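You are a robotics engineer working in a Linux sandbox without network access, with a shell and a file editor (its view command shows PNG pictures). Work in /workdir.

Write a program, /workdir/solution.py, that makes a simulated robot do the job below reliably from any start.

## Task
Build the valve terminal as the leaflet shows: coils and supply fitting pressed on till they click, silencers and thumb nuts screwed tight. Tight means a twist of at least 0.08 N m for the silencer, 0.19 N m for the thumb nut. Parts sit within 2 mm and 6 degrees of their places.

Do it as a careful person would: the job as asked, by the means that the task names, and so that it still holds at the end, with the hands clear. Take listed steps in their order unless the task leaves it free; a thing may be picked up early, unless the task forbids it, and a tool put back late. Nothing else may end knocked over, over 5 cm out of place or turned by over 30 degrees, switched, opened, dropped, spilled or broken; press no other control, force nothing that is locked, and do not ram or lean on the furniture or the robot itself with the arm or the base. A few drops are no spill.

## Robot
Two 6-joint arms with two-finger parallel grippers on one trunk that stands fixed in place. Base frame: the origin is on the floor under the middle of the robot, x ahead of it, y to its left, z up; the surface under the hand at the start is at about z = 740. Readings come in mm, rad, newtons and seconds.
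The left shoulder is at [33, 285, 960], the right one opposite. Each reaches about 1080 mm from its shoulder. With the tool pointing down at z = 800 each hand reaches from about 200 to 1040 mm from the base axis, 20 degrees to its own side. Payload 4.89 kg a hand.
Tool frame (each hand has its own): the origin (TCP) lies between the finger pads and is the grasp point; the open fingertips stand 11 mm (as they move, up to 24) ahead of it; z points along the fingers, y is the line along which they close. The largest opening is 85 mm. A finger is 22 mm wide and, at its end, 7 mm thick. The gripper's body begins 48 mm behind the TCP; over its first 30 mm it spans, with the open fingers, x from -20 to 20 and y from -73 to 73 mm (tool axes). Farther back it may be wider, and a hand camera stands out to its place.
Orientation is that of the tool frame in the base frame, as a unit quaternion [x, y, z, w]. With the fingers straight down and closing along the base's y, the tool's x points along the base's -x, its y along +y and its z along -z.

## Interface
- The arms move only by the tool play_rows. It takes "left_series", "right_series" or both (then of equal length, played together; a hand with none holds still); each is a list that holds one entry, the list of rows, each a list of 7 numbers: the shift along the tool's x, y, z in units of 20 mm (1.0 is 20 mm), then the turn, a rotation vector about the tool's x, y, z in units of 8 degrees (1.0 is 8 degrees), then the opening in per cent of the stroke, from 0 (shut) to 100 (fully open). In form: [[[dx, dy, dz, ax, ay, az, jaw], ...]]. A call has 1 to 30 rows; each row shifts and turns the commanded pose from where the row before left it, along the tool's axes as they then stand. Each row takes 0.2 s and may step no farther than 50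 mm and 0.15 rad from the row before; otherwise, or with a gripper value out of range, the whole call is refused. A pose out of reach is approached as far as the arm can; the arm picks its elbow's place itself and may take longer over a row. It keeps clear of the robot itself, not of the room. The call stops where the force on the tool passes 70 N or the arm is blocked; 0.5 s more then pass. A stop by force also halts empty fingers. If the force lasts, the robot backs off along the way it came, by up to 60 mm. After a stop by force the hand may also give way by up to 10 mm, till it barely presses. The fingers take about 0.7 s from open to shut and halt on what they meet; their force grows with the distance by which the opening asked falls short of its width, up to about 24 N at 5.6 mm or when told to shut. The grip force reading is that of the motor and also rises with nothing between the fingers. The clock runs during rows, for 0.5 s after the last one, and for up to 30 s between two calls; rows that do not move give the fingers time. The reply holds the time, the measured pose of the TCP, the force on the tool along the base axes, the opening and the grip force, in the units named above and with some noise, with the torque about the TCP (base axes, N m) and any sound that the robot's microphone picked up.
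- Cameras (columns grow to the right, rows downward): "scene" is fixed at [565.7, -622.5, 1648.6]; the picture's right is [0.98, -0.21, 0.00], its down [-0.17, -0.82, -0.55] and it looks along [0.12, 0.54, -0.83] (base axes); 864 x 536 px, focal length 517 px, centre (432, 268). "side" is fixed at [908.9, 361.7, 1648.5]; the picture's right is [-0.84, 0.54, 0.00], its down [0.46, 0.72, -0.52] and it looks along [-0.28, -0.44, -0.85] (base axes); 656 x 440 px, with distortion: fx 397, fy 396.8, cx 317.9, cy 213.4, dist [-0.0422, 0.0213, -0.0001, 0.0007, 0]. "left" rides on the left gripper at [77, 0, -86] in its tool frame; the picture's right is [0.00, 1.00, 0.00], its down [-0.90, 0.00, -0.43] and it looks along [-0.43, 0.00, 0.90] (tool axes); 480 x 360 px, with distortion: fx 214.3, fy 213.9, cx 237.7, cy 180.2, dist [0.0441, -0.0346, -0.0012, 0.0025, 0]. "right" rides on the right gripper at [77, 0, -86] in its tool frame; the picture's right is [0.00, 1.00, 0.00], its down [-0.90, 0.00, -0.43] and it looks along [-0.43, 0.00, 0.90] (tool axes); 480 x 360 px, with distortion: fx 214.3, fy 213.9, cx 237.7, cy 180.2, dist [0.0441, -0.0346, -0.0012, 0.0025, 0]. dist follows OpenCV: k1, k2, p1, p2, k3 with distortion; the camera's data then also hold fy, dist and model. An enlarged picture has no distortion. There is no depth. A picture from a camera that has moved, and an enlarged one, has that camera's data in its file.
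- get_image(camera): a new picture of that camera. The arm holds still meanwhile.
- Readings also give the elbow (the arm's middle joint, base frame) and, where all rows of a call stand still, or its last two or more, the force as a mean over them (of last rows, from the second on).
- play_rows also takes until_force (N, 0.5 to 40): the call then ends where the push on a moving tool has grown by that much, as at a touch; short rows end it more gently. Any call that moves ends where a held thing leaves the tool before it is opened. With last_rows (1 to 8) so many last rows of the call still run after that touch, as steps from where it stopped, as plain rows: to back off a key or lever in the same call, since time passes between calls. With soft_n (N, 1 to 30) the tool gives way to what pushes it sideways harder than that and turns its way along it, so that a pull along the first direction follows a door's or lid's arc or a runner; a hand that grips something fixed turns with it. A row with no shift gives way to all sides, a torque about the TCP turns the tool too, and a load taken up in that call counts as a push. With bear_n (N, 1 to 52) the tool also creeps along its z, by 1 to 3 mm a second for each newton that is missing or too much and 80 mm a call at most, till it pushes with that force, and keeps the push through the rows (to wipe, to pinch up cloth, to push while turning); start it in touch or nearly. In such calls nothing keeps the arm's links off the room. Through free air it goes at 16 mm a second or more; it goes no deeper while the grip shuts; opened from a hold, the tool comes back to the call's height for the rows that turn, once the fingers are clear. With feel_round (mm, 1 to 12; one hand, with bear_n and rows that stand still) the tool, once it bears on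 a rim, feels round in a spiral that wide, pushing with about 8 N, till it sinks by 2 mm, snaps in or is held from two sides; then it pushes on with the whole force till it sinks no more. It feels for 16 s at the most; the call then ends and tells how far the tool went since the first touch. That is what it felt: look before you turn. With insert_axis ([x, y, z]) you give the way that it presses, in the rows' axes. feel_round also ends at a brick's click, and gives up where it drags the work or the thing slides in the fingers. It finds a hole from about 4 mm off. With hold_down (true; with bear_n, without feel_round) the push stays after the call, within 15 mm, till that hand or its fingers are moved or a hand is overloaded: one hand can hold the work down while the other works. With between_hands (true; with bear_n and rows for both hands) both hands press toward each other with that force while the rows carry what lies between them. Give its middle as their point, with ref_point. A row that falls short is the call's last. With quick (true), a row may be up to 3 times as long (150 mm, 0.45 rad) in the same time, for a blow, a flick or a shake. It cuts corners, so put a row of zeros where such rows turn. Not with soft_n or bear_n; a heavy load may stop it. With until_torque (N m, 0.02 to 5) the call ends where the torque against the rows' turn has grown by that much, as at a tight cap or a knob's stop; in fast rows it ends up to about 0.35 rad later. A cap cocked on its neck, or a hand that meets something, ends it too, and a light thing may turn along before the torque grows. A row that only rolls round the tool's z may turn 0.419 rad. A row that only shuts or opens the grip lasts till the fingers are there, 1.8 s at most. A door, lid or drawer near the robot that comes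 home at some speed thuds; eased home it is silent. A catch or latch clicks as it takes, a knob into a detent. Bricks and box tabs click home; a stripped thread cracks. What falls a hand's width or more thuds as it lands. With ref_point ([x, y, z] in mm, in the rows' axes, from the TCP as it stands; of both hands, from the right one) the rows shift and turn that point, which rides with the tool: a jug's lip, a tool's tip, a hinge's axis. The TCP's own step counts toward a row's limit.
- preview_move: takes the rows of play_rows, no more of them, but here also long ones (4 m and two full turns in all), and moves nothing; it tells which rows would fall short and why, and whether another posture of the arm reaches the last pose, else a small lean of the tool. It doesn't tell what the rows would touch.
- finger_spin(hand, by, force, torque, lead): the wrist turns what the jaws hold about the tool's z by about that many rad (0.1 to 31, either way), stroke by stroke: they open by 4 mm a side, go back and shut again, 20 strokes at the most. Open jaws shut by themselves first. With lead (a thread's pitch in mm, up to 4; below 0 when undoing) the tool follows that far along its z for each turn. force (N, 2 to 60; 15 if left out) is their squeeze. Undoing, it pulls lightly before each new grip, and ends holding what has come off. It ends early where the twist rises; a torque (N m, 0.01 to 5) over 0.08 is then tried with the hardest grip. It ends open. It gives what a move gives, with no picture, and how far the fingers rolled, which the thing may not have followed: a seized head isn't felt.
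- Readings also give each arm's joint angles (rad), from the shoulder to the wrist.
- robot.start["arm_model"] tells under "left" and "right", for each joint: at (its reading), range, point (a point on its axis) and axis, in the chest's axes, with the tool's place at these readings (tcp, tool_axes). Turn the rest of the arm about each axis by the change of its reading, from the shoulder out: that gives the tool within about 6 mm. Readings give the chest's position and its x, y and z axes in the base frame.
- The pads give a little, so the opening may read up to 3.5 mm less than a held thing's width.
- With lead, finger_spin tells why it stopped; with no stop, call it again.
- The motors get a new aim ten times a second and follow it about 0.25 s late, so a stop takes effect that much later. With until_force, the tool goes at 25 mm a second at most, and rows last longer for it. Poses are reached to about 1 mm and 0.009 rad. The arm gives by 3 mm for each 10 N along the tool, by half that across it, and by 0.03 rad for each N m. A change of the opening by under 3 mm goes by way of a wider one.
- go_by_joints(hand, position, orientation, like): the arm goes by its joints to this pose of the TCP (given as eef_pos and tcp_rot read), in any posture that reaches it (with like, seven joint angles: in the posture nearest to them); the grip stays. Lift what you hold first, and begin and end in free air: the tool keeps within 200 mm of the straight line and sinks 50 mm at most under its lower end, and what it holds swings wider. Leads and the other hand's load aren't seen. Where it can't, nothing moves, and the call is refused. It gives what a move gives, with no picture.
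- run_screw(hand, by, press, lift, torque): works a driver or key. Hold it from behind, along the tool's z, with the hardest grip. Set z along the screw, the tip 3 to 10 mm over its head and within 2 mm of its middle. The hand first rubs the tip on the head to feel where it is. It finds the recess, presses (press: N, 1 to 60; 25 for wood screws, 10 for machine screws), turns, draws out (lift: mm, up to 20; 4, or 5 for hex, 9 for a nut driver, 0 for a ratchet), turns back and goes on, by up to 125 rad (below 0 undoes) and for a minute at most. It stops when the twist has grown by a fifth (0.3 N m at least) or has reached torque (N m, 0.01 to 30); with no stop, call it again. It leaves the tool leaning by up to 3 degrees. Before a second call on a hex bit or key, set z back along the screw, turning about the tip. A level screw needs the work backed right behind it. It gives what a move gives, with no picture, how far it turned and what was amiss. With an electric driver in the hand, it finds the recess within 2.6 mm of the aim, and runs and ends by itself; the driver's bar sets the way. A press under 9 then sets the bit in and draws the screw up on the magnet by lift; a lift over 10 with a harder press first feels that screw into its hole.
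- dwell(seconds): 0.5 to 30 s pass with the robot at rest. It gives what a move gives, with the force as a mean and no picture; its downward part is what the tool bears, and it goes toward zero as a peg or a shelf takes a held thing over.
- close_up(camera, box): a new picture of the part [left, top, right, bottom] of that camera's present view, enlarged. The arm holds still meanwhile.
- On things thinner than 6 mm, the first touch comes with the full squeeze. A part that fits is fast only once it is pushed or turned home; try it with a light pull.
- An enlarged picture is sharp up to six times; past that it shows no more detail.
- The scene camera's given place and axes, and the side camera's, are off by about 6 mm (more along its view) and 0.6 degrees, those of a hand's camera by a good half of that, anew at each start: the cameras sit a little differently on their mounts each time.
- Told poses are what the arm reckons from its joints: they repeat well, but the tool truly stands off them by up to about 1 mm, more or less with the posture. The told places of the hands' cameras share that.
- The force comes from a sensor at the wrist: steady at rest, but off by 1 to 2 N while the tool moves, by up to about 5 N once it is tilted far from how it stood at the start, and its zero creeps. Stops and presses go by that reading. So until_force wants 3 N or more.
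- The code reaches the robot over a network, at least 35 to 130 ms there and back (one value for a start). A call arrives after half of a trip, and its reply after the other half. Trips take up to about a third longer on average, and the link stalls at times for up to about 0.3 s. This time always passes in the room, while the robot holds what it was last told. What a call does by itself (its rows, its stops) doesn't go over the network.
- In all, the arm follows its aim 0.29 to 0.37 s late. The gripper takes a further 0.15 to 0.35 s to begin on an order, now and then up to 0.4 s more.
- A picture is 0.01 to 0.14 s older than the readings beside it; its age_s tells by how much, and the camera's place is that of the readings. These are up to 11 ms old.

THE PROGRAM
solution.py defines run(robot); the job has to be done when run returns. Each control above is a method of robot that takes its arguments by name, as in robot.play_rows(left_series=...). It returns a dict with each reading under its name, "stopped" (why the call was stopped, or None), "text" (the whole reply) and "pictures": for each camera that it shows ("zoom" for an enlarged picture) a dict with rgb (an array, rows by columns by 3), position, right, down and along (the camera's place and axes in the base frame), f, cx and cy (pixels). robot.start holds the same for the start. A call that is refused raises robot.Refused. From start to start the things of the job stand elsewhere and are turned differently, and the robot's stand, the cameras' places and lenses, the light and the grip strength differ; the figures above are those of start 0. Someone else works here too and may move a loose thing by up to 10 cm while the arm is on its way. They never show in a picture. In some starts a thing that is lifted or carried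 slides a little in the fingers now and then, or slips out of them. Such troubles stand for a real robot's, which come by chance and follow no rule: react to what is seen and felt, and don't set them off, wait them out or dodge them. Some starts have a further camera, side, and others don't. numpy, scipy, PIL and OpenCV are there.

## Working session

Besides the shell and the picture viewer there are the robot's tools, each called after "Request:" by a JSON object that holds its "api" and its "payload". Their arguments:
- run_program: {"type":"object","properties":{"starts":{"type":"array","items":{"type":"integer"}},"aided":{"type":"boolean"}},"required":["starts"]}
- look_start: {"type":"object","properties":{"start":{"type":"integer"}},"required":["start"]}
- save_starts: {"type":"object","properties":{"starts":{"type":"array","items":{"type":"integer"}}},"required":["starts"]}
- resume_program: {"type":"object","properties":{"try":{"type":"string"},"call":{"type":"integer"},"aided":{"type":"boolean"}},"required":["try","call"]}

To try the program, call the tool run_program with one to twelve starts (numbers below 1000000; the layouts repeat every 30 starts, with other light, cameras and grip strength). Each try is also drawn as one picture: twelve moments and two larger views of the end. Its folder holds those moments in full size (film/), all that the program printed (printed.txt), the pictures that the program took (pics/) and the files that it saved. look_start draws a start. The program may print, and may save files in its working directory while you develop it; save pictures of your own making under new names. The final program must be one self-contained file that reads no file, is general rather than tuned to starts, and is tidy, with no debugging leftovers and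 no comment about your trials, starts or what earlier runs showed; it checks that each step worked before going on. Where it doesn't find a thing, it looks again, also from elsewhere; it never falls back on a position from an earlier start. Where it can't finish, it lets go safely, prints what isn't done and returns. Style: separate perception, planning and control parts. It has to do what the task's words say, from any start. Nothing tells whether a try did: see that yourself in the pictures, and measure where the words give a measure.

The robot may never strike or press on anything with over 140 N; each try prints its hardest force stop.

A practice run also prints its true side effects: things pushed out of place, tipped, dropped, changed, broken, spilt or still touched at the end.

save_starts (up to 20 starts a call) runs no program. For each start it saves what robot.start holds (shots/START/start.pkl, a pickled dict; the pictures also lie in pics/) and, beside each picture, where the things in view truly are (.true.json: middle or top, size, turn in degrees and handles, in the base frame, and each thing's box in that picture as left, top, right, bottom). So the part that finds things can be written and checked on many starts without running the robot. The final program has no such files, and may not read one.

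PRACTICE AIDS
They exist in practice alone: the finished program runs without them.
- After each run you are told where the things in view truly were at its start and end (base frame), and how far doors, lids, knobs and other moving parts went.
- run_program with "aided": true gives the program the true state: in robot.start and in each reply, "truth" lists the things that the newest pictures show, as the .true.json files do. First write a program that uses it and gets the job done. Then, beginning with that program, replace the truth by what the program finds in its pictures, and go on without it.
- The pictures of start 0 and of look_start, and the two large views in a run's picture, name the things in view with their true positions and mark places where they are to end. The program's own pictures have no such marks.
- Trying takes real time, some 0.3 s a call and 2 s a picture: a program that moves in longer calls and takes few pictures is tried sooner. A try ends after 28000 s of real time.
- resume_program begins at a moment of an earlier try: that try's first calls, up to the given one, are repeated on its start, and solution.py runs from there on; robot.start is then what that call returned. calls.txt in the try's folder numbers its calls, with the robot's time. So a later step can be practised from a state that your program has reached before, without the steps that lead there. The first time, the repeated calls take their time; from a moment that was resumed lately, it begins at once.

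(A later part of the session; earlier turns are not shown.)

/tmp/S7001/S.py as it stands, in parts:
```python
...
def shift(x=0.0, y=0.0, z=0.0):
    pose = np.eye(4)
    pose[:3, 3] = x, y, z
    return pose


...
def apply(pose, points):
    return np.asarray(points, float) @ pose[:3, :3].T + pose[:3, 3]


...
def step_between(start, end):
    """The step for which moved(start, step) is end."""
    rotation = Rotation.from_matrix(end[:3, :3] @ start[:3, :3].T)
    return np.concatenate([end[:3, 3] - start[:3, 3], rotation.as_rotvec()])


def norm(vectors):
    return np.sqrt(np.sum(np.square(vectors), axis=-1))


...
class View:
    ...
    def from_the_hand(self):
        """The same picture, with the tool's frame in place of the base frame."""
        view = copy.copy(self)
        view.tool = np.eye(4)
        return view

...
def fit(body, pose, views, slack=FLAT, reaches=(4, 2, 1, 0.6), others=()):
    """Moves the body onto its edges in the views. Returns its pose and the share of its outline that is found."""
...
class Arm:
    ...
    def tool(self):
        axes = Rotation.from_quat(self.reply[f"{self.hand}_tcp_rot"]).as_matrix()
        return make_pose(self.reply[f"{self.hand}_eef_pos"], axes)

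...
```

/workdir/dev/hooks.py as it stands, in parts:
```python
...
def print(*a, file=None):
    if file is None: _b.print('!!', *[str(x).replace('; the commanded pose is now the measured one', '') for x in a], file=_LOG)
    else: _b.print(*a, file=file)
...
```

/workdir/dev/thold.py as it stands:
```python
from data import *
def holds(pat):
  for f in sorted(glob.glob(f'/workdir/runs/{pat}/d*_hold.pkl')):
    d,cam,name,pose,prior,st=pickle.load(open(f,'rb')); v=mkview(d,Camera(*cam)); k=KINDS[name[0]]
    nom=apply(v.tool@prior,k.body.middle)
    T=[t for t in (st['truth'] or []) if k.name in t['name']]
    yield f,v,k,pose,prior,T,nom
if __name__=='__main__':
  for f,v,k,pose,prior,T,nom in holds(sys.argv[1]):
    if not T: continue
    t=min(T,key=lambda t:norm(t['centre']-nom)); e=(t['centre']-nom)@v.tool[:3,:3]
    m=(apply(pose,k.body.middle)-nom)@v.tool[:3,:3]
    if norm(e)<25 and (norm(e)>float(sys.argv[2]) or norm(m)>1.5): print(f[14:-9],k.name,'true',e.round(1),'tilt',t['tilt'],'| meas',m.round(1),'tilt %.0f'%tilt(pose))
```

```bash
cd /workdir/dev; export OMP_NUM_THREADS=1 OPENBLAS_NUM_THREADS=1; cat g6.py; timeout 500 python -u thold.py '014*' 1.8 | cut -c1-150
```

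```text
from data import *
def inner(pose,views,others):
    out=[]
    for lo,hi in ((0,4),(5,7)):
        h=[np.zeros(1)]
        for v in views:
            o=visible_outline(v,NUT,pose,others); r=norm(o.points[:,:2]); k=(r>lo)&(r<hi)
            if k.sum()>2: h.append(on_edge(v,match_edges(v,Outline(*(a[k] for a in o)),pose,.6),pose))
        out.append(np.concatenate(h).mean())
    return np.round(out,2)
def both(tag,p,views,others):
    t=tag
    for r in (ROUND_RESTS[0],ROUND_RESTS[2]):
        q=resting(NUT,r,0,p.middle); q,s=max((fit(NUT,shift(*d,0)@q,views,(30,30,1.5,.001,.001,1),(4,2,1,.6),others) for d in grid((-1.5,1.5),(-1.5,1.5))),key=lambda r:r[1]); t+=f' | {s:.2f} z{apply(q,NUT.middle)[2]:.0f} {inner(q,views,others)}'
    print(t)
for f in ['014_start23/d115','014_start23/d116','014_start23/d119']:
    raw,_,st=pickle.load(open(f'/workdir/runs/{f}_views.pkl','rb')); W,P=mkworld(st,23); p=[p for p in P.loose() if p.kind is THUMB_NUTS][0]
    V=mkviews(raw); both('FLIP',p,V,W.things(p))
    if f.endswith('5'): both('FLIP1',p,V[:1],W.things(p)); both('FLIP2',p,V[1:],W.things(p))
for f in sorted(glob.glob('/workdir/runs/014*/d*_look.pkl')):
    d,cam,name,pose,prior,st=pickle.load(open(f,'rb'))
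    if name[0]=='thumb nut' and pose[2,3]<745: both(f[18:-9],Part(THUMB_NUTS,pose),[mkview(d,Camera(*cam))],[])
014_start1/d014 silencer true [0.7 0.1 0.7] tilt 1 | meas [-1.4  0.1  3. ] tilt 1
014_start1/d038 seal plate true [ 0.4  0.4 -2. ] tilt 3 | meas [-0.2  0.2 -0.1] tilt 4
014_start10/d009 silencer true [-5.2 -1.1 -1.2] tilt 1 | meas [-2.6 -0.2  0. ] tilt 2
014_start10/d011 silencer true [-1.7 -0.6 -1.1] tilt 2 | meas [-0.  0. -0.] tilt 0
014_start10/d014 silencer true [-4.  -1.1 -0.3] tilt 1 | meas [-2.  -0.2 -0. ] tilt 0
014_start10/d019 silencer true [-4.9 -0.9 -1. ] tilt 0 | meas [-2.4  0.1  0. ] tilt 3
014_start10/d021 silencer true [-2.8 -0.4 -1. ] tilt 2 | meas [-0. -0.  0.] tilt 0
014_start10/d024 silencer true [-5.   0.1 -0.8] tilt 0 | meas [-2.1  0.1  0. ] tilt 3
014_start10/d026 silencer true [-3.1 -0.3 -0.8] tilt 2 | meas [0. 0. 0.] tilt 0
014_start10/d029 silencer true [-4.3  0.  -0.3] tilt 0 | meas [-3.5  0.4  2.3] tilt 3
014_start10/d031 silencer true [-1.3 -0.8 -3. ] tilt 3 | meas [ 0.1 -0.3 -0. ] tilt 3
014_start10/d034 silencer true [-4.6 -0.6 -0.6] tilt 0 | meas [-2.1 -0.1  0. ] tilt 2
014_start10/d036 silencer true [-2.2  0.2 -0.4] tilt 2 | meas [-0.  0.  0.] tilt 0
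014_start10/d039 silencer true [-4.8 -0.  -0.9] tilt 0 | meas [-2.1 -0.   0. ] tilt 2
014_start10/d041 silencer true [-2.  -0.8 -0.5] tilt 2 | meas [-0.  0.  0.] tilt 0
014_start10/d044 silencer true [-4.5 -0.5 -0.5] tilt 0 | meas [-2.5  0.1  0. ] tilt 2
014_start10/d046 silencer true [-2.4 -0.2 -0.7] tilt 2 | meas [0. 0. 0.] tilt 0
014_start10/d049 silencer true [-4.6 -0.2 -0.5] tilt 0 | meas [-2.4 -0.2  0. ] tilt 0
014_start10/d086 gold valve true [ 1.2  0.1 -1.4] tilt 1 | meas [ 0.1  0.1 -0.2] tilt 1
014_start10/d101 coil true [-3.3 -0.   0.1] tilt 0 | meas [-1.3  0.   0. ] tilt 1
014_start10/d111 coil true [-4.2 -0.2 -0.4] tilt 0 | meas [-1.7 -0.1  0. ] tilt 1
014_start10/d117 clamp bar true [-3.1 -1.1 -2.3] tilt 1 | meas [-0.4  0.2 -0. ] tilt 0
014_start10/d127 thumb nut true [-4.6 -0.9 -0.6] tilt 1 | meas [-1.6  0.  -0.1] tilt 3
014_start14/d007 silencer true [ 1.3 -0.8 -1.3] tilt 0 | meas [-0.1 -0.1  0.1] tilt 1
014_start14/d046 red valve true [ 0.3 -0.8  4.7] tilt 4 | meas [-0.1  0.   5.5] tilt 4
014_start14/d066 coil true [ 0.8 -0.3  2.9] tilt 2 | meas [1.3 0.1 0.5] tilt 2
014_start14/d080 coil true [ 1.3 -1.2  0.7] tilt 0 | meas [ 0.3  0.  -0.1] tilt 1
014_start14/d086 clamp bar true [ 3.  -0.1 -0.3] tilt 1 | meas [ 1.5 -0.1 -0. ] tilt 0
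014_start19/d027 seal plate true [1.  0.4 1.8] tilt 1 | meas [1.  0.  0.1] tilt 1
014_start19/d079 clamp bar true [ 0.4  0.1 -2. ] tilt 1 | meas [ 0.2 -0.2 -0. ] tilt 2
014_start2/d042 blue valve true [ 2.1 -0.7  4.7] tilt 3 | meas [ 1.3 -0.2  4.7] tilt 3
014_start2/d067 coil true [ 1.8 -0.9 -0.2] tilt 1 | meas [ 0.9 -0.1  0. ] tilt 1
014_start2/d072 coil true [ 1.7 -1.3  0.2] tilt 1 | meas [ 0.7 -0.  -0. ] tilt 0
014_start2/d077 coil true [ 2.3 -1.2  0.5] tilt 0 | meas [ 0.8  0.1 -0.1] tilt 1
014_start2/d082 clamp bar true [ 2.6  0.3 -1.3] tilt 1 | meas [ 0.7  0.3 -0. ] tilt 3
014_start23/d012 silencer true [-1.7 -1.  -0.1] tilt 0 | meas [-0.3  0.2  0. ] tilt 0
014_start23/d027 seal plate true [0.3 0.4 1.8] tilt 0 | meas [0.5 0.  0.1] tilt 1
014_start23/d036 seal plate true [ 1.2 -0.4  3. ] tilt 1 | meas [2.4 0.2 0. ] tilt 3
014_start23/d046 clamp bar true [-0.8  0.6  0.1] tilt 0 | meas [-2.2  0.5  0. ] tilt 1
014_start23/d053 red valve true [ 0.4 -0.1  3.3] tilt 2 | meas [1.  0.3 0. ] tilt 0
014_start23/d055 red valve true [ 0.1 -0.3  3.2] tilt 2 | meas [-0.1  0.   0.1] tilt 0
014_start23/d057 red valve true [0.2 0.2 3.1] tilt 2 | meas [-0.1  0.   0.1] tilt 0
014_start23/d067 gold valve true [1.2 0.3 1.9] tilt 3 | meas [1.1 0.2 1.7] tilt 4
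014_start23/d096 coil true [-1.6 -0.3  1.5] tilt 0 | meas [-0.6 -0.   0.2] tilt 1
014_start26/d012 silencer true [-1.9  0.1 -0.6] tilt 0 | meas [-1.2  0.1  0. ] tilt 0
014_start26/d017 silencer true [-1.6 -0.9 -0.3] tilt 0 | meas [-0.9 -0.   0. ] tilt 0
014_start26/d037 seal plate true [-1.9 -0.5  1.2] tilt 1 | meas [-0.2 -0.   0.1] tilt 0
014_start26/d044 blue valve true [-0.6  0.  -1.9] tilt 0 | meas [-0.5 -0.  -0.1] tilt 0
014_start26/d069 coil true [-2.1 -0.2  0.7] tilt 1 | meas [-1.1  0.1  0.1] tilt 1
014_start26/d084 clamp bar true [-1.1  0.6 -2.4] tilt 1 | meas [-0.4 -0.2 -0. ] tilt 1
014_start7/d014 silencer true [ 1.3  0.8 -1.7] tilt 0 | meas [-0.4 -0.1 -0. ] tilt 0
014_start7/d019 seal plate true [-1.4  1.6  0.6] tilt 1 | meas [-0.4 -0.1  0.1] tilt 0
014_start7/d024 seal plate true [-1.7  1.5 -0.2] tilt 0 | meas [-0.4  0.   0. ] tilt 0
014_start7/d035 seal plate true [2.  0.6 1.6] tilt 0 | meas [1.  0.  0.1] tilt 0
014_start7/d042 clamp bar true [ 2.3  0.9 -0.6] tilt 1 | meas [ 1.1  0.1 -0. ] tilt 0
014_start7/d044 thumb nut true [0.2 1.1 1.9] tilt 3 | meas [1.2 0.  0.1] tilt 1
014_start7/d046 blue valve true [ 2.3 -1.4 -1.5] tilt 1 | meas [ 0.7  0.  -0.1] tilt 1
014_start7/d051 red valve true [ 0.6  1.9 -1.1] tilt 0 | meas [ 0.7 -0.  -0. ] tilt 0
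014_start7/d066 coil true [ 0.7 -1.5  1.2] tilt 0 | meas [1.6 0.  0.1] tilt 0
014_start7/d071 coil true [ 0.8  1.8 -0.1] tilt 0 | meas [-0.6  0.   0. ] tilt 1
014_start7/d081 coil true [2.4 1.4 0.9] tilt 0 | meas [0.1 0.  1.5] tilt 1
014_start7/d086 clamp bar true [-1.9  0.7 -1.9] tilt 1 | meas [ 4.6  0.3 -0.3] tilt 0
014_start7/d088 clamp bar true [-6.6  0.8 -2. ] tilt 0 | meas [-0.5 -0.  -0. ] tilt 1
014_start7/d093 thumb nut true [-0.2  2.  -0.3] tilt 0 | meas [-0.8  0.2  0. ] tilt 2
```

```bash
cd /workdir; grep -n finger_spin runs/014_start10/log.txt | cut -c1-420 | head -30
```

```text
160:   #179 370s r finger_spin {'by': 31, 'force': 20, 'torque': 0.135, 'lead': 1.0} [699.8  82.5 811.6] F [-0.2 -0.7  0.2] Tz -0.01 w 24.3 fingers rolled: 18.326 / strokes: 7
164:   #183 393s r finger_spin {'by': 31, 'force': 20, 'torque': 0.135, 'lead': 1.0} [699.2  82.2 811.7] F [ 0.3 -0.1  0.1] Tz 0.0 w 24.3 fingers rolled: 0.332 / strokes: 2 / stopped: the twist at the wrist rose to the torque asked for
167:   #186 407s r finger_spin {'by': 31, 'force': 20, 'torque': 0.135, 'lead': 1.0} [697.9  81.2 811.7] F [-0.4  0.  -0.1] Tz 0.02 w 24.3 fingers rolled: 0.0 / strokes: 2 / stopped: the twist at the wrist rose to the torque asked for
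352:   #356 776s r finger_spin {'by': 31, 'force': 20, 'torque': 0.135, 'lead': 1.0} [ 700.1 -191.3  810.8] F [ 0.4 -0.3  0.5] Tz 0.0 w 24.3 fingers rolled: 18.5 / strokes: 7
355:   #359 799s r finger_spin {'by': 31, 'force': 20, 'torque': 0.135, 'lead': 1.0} [ 698.5 -191.8  810.7] F [ 0.1 -0.3  0. ] Tz 0.02 w 24.3 fingers rolled: 0.332 / strokes: 2 / stopped: the twist at the wrist rose to the torque asked for
358:   #362 813s r finger_spin {'by': 31, 'force': 20, 'torque': 0.135, 'lead': 1.0} [ 697.8 -191.8  810.9] F [ 0.6 -0.3  0.3] Tz 0.01 w 24.3 fingers rolled: 0.017 / strokes: 2 / stopped: the twist at the wrist rose to the torque asked for
727:   #686 1428s r finger_spin {'by': 31, 'force': 20, 'torque': 0.245, 'lead': 1.0} [669.8  45.4 837.6] F [ 0.5 -0.4  0. ] Tz 0.02 w 38.1 fingers rolled: 18.326 / strokes: 7
730:   #689 1494s r finger_spin {'by': 31, 'force': 20, 'torque': 0.245, 'lead': 1.0} [670.   45.5 836.4] F [ 0.5 -0.3  0.3] Tz 0.04 w 37.5 fingers rolled: 15.708 / strokes: 6
733:   #692 1559s r finger_spin {'by': 31, 'force': 20, 'torque': 0.245, 'lead': 1.0} [669.5  45.3 836.2] F [ 0.2 -0.1  0.3] Tz 0.03 w 37.5 fingers rolled: 7.889 / strokes: 6 / stopped: the twist at the wrist rose to the torque asked for
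736:   #695 1606s r finger_spin {'by': 31, 'force': 20, 'torque': 0.245, 'lead': 1.0} [670.2  45.2 836.6] F [ 0.5 -0.3  0.2] Tz 0.0 w 38.1 fingers rolled: 6.336 / strokes: 5 / stopped: the twist at the wrist rose to the torque asked for
766:   #722 1708s r finger_spin {'by': 31, 'force': 20, 'torque': 0.245, 'lead': 1.0} [ 669.2 -154.6  838.2] F [-0.2 -0.4  0.1] Tz 0.01 w 37.5 fingers rolled: 18.5 / strokes: 7
769:   #725 1772s r finger_spin {'by': 31, 'force': 20, 'torque': 0.245, 'lead': 1.0} [ 669.5 -154.5  836.4] F [ 0.2 -0.3 -0.1] Tz 0.02 w 36.9 fingers rolled: 15.533 / strokes: 6
772:   #728 1839s r finger_spin {'by': 31, 'force': 20, 'torque': 0.245, 'lead': 1.0} [ 669.5 -155.2  835.2] F [0.4 0.  0. ] Tz 0.03 w 38.1 fingers rolled: 8.308 / strokes: 7
775:   #731 1912s r finger_spin {'by': 31, 'force': 20, 'torque': 0.245, 'lead': 1.0} [ 669.8 -154.8  833.3] F [ 0.1 -0.6 -0.4] Tz 0.03 w 37.5 fingers rolled: 12.27 / strokes: 8
778:   #734 1975s r finger_spin {'by': 31, 'force': 20, 'torque': 0.245, 'lead': 1.0} [ 670.1 -155.5  833.1] F [0.  0.  0.5] Tz 0.0 w 37.5 fingers rolled: 13.963 / strokes: 5
781:   #737 2041s r finger_spin {'by': 31, 'force': 20, 'torque': 0.245, 'lead': 1.0} [ 670.4 -154.9  831.9] F [0.2 0.1 0.2] Tz 0.02 w 38.1 fingers rolled: 7.54 / strokes: 6
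786:   #742 2116s r finger_spin {'by': 31, 'force': 20, 'torque': 0.22, 'lead': 1.0} [ 669.2 -154.9  830.4] F [-0.4  0.2  0.3] Tz 0.01 w 37.5 fingers rolled: 14.504 / strokes: 8
792:   #748 2191s r finger_spin {'by': 31, 'force': 20, 'torque': 0.22, 'lead': 1.0} [ 668.8 -154.7  829. ] F [ 0.1 -0.4  0.3] Tz 0.03 w 37.5 fingers rolled: 12.235 / strokes: 7
797:   #753 2266s r finger_spin {'by': 31, 'force': 20, 'torque': 0.22, 'lead': 1.0} [ 669.7 -154.9  829.5] F [-0.1 -1.   0.1] Tz 0.04 w 36.9 fingers rolled: 4.8 / strokes: 7
800:   #756 2284s r finger_spin {'by': 31, 'force': 20, 'torque': 0.22, 'lead': 1.0} [ 669.  -155.   828.9] F [ 0.7 -0.5  0.4] Tz 0.02 w 37.5 fingers rolled: 0.698 / strokes: 2 / stopped: the twist at the wrist rose to the torque asked for
```

```bash
cd /workdir; for d in runs/013* runs/014*; do echo -n "$(basename $d): "; grep finger_spin $d/log.txt | grep -v "'torque': 0.1[0-3]" | sed -E "s/.*'torque': ([0-9.]+).*\] F.*rolled: ([0-9.]+) \/ strokes: ([0-9]+)(.*)/\1:\2\/\3\4/; s/ \/ stopped: the twist at the wrist rose to the torque asked for/T/; s/^0.245://" | cut -c1-200 | tr '\n' ' '; echo; done; grep -h "at about" runs/*/log.txt | sed -E 's/.*stopped://' | sort | uniq -c | cut -c1-260
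```

```text
013_start1: 
013_start4: 18.326/7 15.708/6 4.067/4T 3.892/5T 18.326/7 15.708/6 6.301/5T 0.873/2T 
014_start1: 18.5/7 15.708/6 6.754/7T 6.318/6T 18.5/7 15.708/6 3.683/4 / stopped: it turns too hard, or the strokes slip, at about 0.23 N m 14.661/6 8.378/7 / stopped: it turns too hard, or the strokes slip, at about 0.23 N m 
014_start10: 18.326/7 15.708/6 7.889/6T 6.336/5T 18.5/7 15.533/6 8.308/7 12.27/8 13.963/5 7.54/6 0.22:14.504/8 0.22:12.235/7 0.22:4.8/7 0.22:0.698/2T 
014_start14: 18.326/7 10.751/6 8.831/6T 0.087/2T 18.326/7 15.708/6 4.014/5T 0.0/2T 
014_start19: 18.326/7 15.708/6 3.979/4T 0.349/2T 18.326/7 15.708/6 3.997/5T 0.017/2T 
014_start2: 18.151/7 15.708/6 4.084/5T 0.0/2T 18.151/7 15.708/6 3.997/5T 0.0/2T 
014_start23: 18.5/7 15.708/6 3.543/4T 0.0/2T 
014_start26: 18.326/7 15.708/6 4.084/4T 2.985/4T 18.326/7 15.708/6 4.224/4T 0.803/2T 
014_start7: 18.5/7 15.708/6 3.56/4T 0.0/2T 18.5/7 15.708/6 3.56/4T 0.017/2T 
      2  it turns too hard, or the strokes slip, at about 0.23 N m
      1  it turns too hard, or the strokes slip, at about 0.27 N m
```

```bash
cd /workdir/dev; export OMP_NUM_THREADS=1 OPENBLAS_NUM_THREADS=1; cat > g8.py <<'E'
from thold import *
import time
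for f,v,k,pose,hold,T,nom in holds(sys.argv[1]):
    e=np.full(3,np.nan); tt=-1
    if T:
        t=min(T,key=lambda t:norm(t['centre']-nom)); e=(t['centre']-nom)@v.tool[:3,:3]; tt=t['tilt']
    body=k.body; views,reaches=[v.from_the_hand()],(3,1.5,.8,.5)
    st,ss=fit(body,hold,views,(3,1,.1,.02,.02,.03),reaches)
    sl,ls=max((fit(body,shift(0,0,z)@hold,views,(3,1,3,.03,.06,.05),reaches) for z in (0,4)),key=lambda r:r[1])
    m=lambda p:(apply(p,body.middle)-apply(hold,body.middle)).round(1)
    if (norm(e)<25 and e[2]>1.4) or abs(m(sl)[2])>1.2: print(f[18:-9],k.name,'true',e.round(1),tt,'| steady',m(st),'%.2f'%ss,'| slid',m(sl),'%.2f'%ls,'%.1f'%np.degrees(step_between(hold,sl)[4]))
E
timeout 550 python -u g8.py '014*' | cut -c1-170
```

```text
start1/d007 silencer true [-0.9  0.  -0.5] 0 | steady [-0.2 -0.1  0. ] 0.40 | slid [-1.5  0.   2. ] 0.41 0.4
start1/d014 silencer true [0.7 0.1 0.7] 1 | steady [ 1.1  0.1 -0.5] 0.72 | slid [-1.1  0.1  2.6] 0.81 0.1
start1/d016 silencer true [-0.5 -0.4 -0. ] 1 | steady [ 0.2 -0.1  0. ] 0.42 | slid [-2.3  0.1  3.9] 0.45 2.2
start1/d087 clamp bar true [ 0.4 -0.6 -1.2] 0 | steady [-0.3  0.2 -0. ] 0.81 | slid [-0.4  0.  -2.7] 0.81 -1.3
start10/d011 silencer true [-1.7 -0.6 -1.1] 2 | steady [-0.  0. -0.] 0.61 | slid [-1.3  0.   2.1] 0.62 2.2
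start10/d014 silencer true [-4.  -1.1 -0.3] 1 | steady [-1.9 -0.1  0. ] 0.44 | slid [-3.4 -0.1  2.4] 0.47 0.4
start10/d019 silencer true [-4.9 -0.9 -1. ] 0 | steady [-2.4  0.1  0. ] 0.50 | slid [-4.7 -0.   3.6] 0.50 2.2
start10/d021 silencer true [-2.8 -0.4 -1. ] 2 | steady [-0.  -0.2 -0. ] 0.57 | slid [-1.5 -0.2  2.4] 0.60 2.6
start10/d024 silencer true [-5.   0.1 -0.8] 0 | steady [-2.1  0.1  0. ] 0.39 | slid [-3.5  0.1  2.3] 0.41 0.3
start10/d026 silencer true [-3.1 -0.3 -0.8] 2 | steady [-0.  0.  0.] 0.55 | slid [-1.9 -0.   2.9] 0.61 3.0
start10/d029 silencer true [-4.3  0.  -0.3] 0 | steady [-2.   0.1  0. ] 0.40 | slid [-3.4  0.1  2.3] 0.42 0.3
start10/d034 silencer true [-4.6 -0.6 -0.6] 0 | steady [-2.1 -0.1  0. ] 0.40 | slid [-2.9 -0.1  1.3] 0.41 -0.6
start10/d036 silencer true [-2.2  0.2 -0.4] 2 | steady [-0.  0.  0.] 0.58 | slid [-1.5  0.   2.4] 0.62 2.5
start10/d039 silencer true [-4.8 -0.  -0.9] 0 | steady [-2.1 -0.   0. ] 0.41 | slid [-3.3 -0.   2. ] 0.40 0.3
start10/d041 silencer true [-2.  -0.8 -0.5] 2 | steady [-0.  0.  0.] 0.58 | slid [-1.5 -0.   2.4] 0.62 2.5
start10/d044 silencer true [-4.5 -0.5 -0.5] 0 | steady [-2.5  0.1  0. ] 0.44 | slid [-4.8  0.   3.7] 0.47 2.0
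start10/d046 silencer true [-2.4 -0.2 -0.7] 2 | steady [0. 0. 0.] 0.59 | slid [-1.7 -0.   2.7] 0.63 2.9
start10/d049 silencer true [-4.6 -0.2 -0.5] 0 | steady [-2.2 -0.   0. ] 0.49 | slid [-3.8 -0.1  2.6] 0.50 0.6
start10/d117 clamp bar true [-3.1 -1.1 -2.3] 1 | steady [-0.4  0.2 -0. ] 0.81 | slid [-0.4  0.4 -3.6] 0.81 -2.3
start14/d002 supply fitting true [nan nan nan] -1 | steady [-0.2 -0.1 -0.1] 0.71 | slid [ 0.9 -0.  -1.3] 0.73 -0.2
start14/d014 silencer true [ 1.1 -1.   0.2] 0 | steady [ 0.2 -0.1  0. ] 0.47 | slid [-1.8 -0.1  3.1] 0.49 2.6
start14/d034 seal plate true [ 0.  -0.2  1.7] 1 | steady [1.  0.1 0.1] 0.80 | slid [0.  0.  1.5] 0.82 0.2
start14/d039 thumb nut true [129.4 -82.7  -6.7] 0 | steady [-0.1 -0.1  0. ] 0.75 | slid [ 2.  -0.  -2.5] 0.79 1.9
start14/d046 red valve true [ 0.3 -0.8  4.7] 4 | steady [ 0.5 -0.1  0.1] 0.50 | slid [-0.1  0.   5.5] 0.85 4.0
start14/d066 coil true [ 0.8 -0.3  2.9] 2 | steady [1.3 0.1 0.5] 0.88 | slid [0.6 0.1 1.4] 0.86 2.3
start14/d086 clamp bar true [ 3.  -0.1 -0.3] 1 | steady [ 1.5 -0.1 -0. ] 0.96 | slid [ 1.5 -0.1 -2.3] 0.95 -0.7
start14/d101 thumb nut true [ 0.  -1.2 -0.1] 1 | steady [-0.3 -0.  -0.1] 0.86 | slid [ 0.7  0.1 -1.3] 0.85 -1.6
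start19/d007 silencer true [0.5 0.1 0.1] 0 | steady [0.3 0.  0. ] 0.46 | slid [-0.7  0.   1.7] 0.46 0.3
start19/d012 silencer true [0.3 0.5 0.6] 0 | steady [ 1. -0.  0.] 0.41 | slid [-0.4  0.   2.2] 0.43 0.8
start19/d027 seal plate true [1.  0.4 1.8] 1 | steady [1.  0.  0.1] 0.84 | slid [ 0.2 -0.   1.2] 0.85 0.1
start19/d079 clamp bar true [ 0.4  0.1 -2. ] 1 | steady [ 0.2 -0.2 -0. ] 0.63 | slid [ 0.1 -0.1 -1.5] 0.66 0.9
start2/d011 silencer true [0.8 0.1 0.5] 0 | steady [0.6 0.  0.1] 0.54 | slid [-2.2  0.   4.3] 0.52 3.1
start2/d042 blue valve true [ 2.1 -0.7  4.7] 3 | steady [1.9 0.2 0.1] 0.56 | slid [ 1.3 -0.2  4.7] 0.84 3.1
start2/d082 clamp bar true [ 2.6  0.3 -1.3] 1 | steady [ 0.7  0.3 -0. ] 0.80 | slid [ 0.4  0.1 -3.3] 0.81 1.3
start23/d012 silencer true [-1.7 -1.  -0.1] 0 | steady [-0.4  0.2  0. ] 0.47 | slid [-2.4  0.1  3.2] 0.47 1.8
start23/d027 seal plate true [0.3 0.4 1.8] 0 | steady [0.5 0.  0.1] 0.88 | slid [-0.  -0.   0.9] 0.87 0.2
start23/d036 seal plate true [ 1.2 -0.4  3. ] 1 | steady [2.4 0.2 0. ] 0.75 | slid [ 0.7 -0.   2.4] 0.77 0.3
start23/d046 clamp bar true [-0.8  0.6  0.1] 0 | steady [-2.2  0.5  0. ] 0.95 | slid [-4.4  0.3  2.9] 0.92 0.0
start23/d053 red valve true [ 0.4 -0.1  3.3] 2 | steady [1.  0.3 0. ] 0.67 | slid [0.7 0.1 2.9] 0.86 2.2
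start23/d055 red valve true [ 0.1 -0.3  3.2] 2 | steady [-0.1  0.   0.1] 0.67 | slid [-0.3 -0.2  2.8] 0.85 2.2
start23/d057 red valve true [0.2 0.2 3.1] 2 | steady [-0.1  0.   0.1] 0.69 | slid [-0.4 -0.2  2.9] 0.86 1.8
start23/d067 gold valve true [1.2 0.3 1.9] 3 | steady [ 1.7 -0.3  0.4] 0.50 | slid [1.1 0.2 1.7] 0.56 -4.2
start23/d079 coil true [-0.   0.4  1.5] 2 | steady [0.1 0.1 0.2] 0.86 | slid [-0.2  0.1  0.7] 0.86 -2.1
start23/d096 coil true [-1.6 -0.3  1.5] 0 | steady [-0.6 -0.   0.2] 0.77 | slid [-1.3  0.1  1.2] 0.77 0.9
start23/d110 thumb nut true [ -94.7 -322.7   84.4] 0 | steady [-0.6 -0.1 -0.1] 0.81 | slid [ 0.5 -0.  -1.4] 0.79 -1.7
start26/d017 silencer true [-1.6 -0.9 -0.3] 0 | steady [-1.  0.  0.] 0.43 | slid [-2.3 -0.   2. ] 0.45 0.8
start26/d079 coil true [-0.1 -0.5  1.7] 3 | steady [1.2 0.2 0.3] 0.84 | slid [0.4 0.2 1.3] 0.86 1.9
start26/d084 clamp bar true [-1.1  0.6 -2.4] 1 | steady [-0.4 -0.2 -0. ] 0.83 | slid [-0.6  0.1 -3.8] 0.85 -0.4
start26/d094 thumb nut true [-53.3 192.7  21.2] 0 | steady [-1.   0.1  0. ] 0.86 | slid [ 0.3  0.1 -1.6] 0.87 2.7
start7/d009 silencer true [-0.4  1.4 -0.3] 0 | steady [-1.  -0.1  0. ] 0.45 | slid [-2.3 -0.   2.2] 0.49 0.8
start7/d014 silencer true [ 1.3  0.8 -1.7] 0 | steady [-0.4 -0.1 -0. ] 0.47 | slid [-1.6  0.   2. ] 0.49 2.2
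start7/d035 seal plate true [2.  0.6 1.6] 0 | steady [1.  0.  0.1] 0.80 | slid [0.  0.1 1.5] 0.80 -0.5
start7/d037 seal plate true [0.7 0.9 0.6] 1 | steady [-0.   0.   0.1] 0.78 | slid [-1.   0.1  1.4] 0.77 -1.1
start7/d042 clamp bar true [ 2.3  0.9 -0.6] 1 | steady [ 1.1  0.1 -0. ] 0.88 | slid [ 1.1  0.  -2.4] 0.88 -2.1
start7/d044 thumb nut true [0.2 1.1 1.9] 3 | steady [1.2 0.  0.1] 0.83 | slid [ 0.7 -0.   0.9] 0.84 0.2
start7/d081 coil true [2.4 1.4 0.9] 0 | steady [ 1.5 -0.1  0.1] 0.67 | slid [0.1 0.  1.4] 0.72 -0.9
start7/d086 clamp bar true [-1.9  0.7 -1.9] 1 | steady [ 1.3  0.3 -0. ] 0.78 | slid [-0.9  0.1 -2.5] 0.75 -1.1
```

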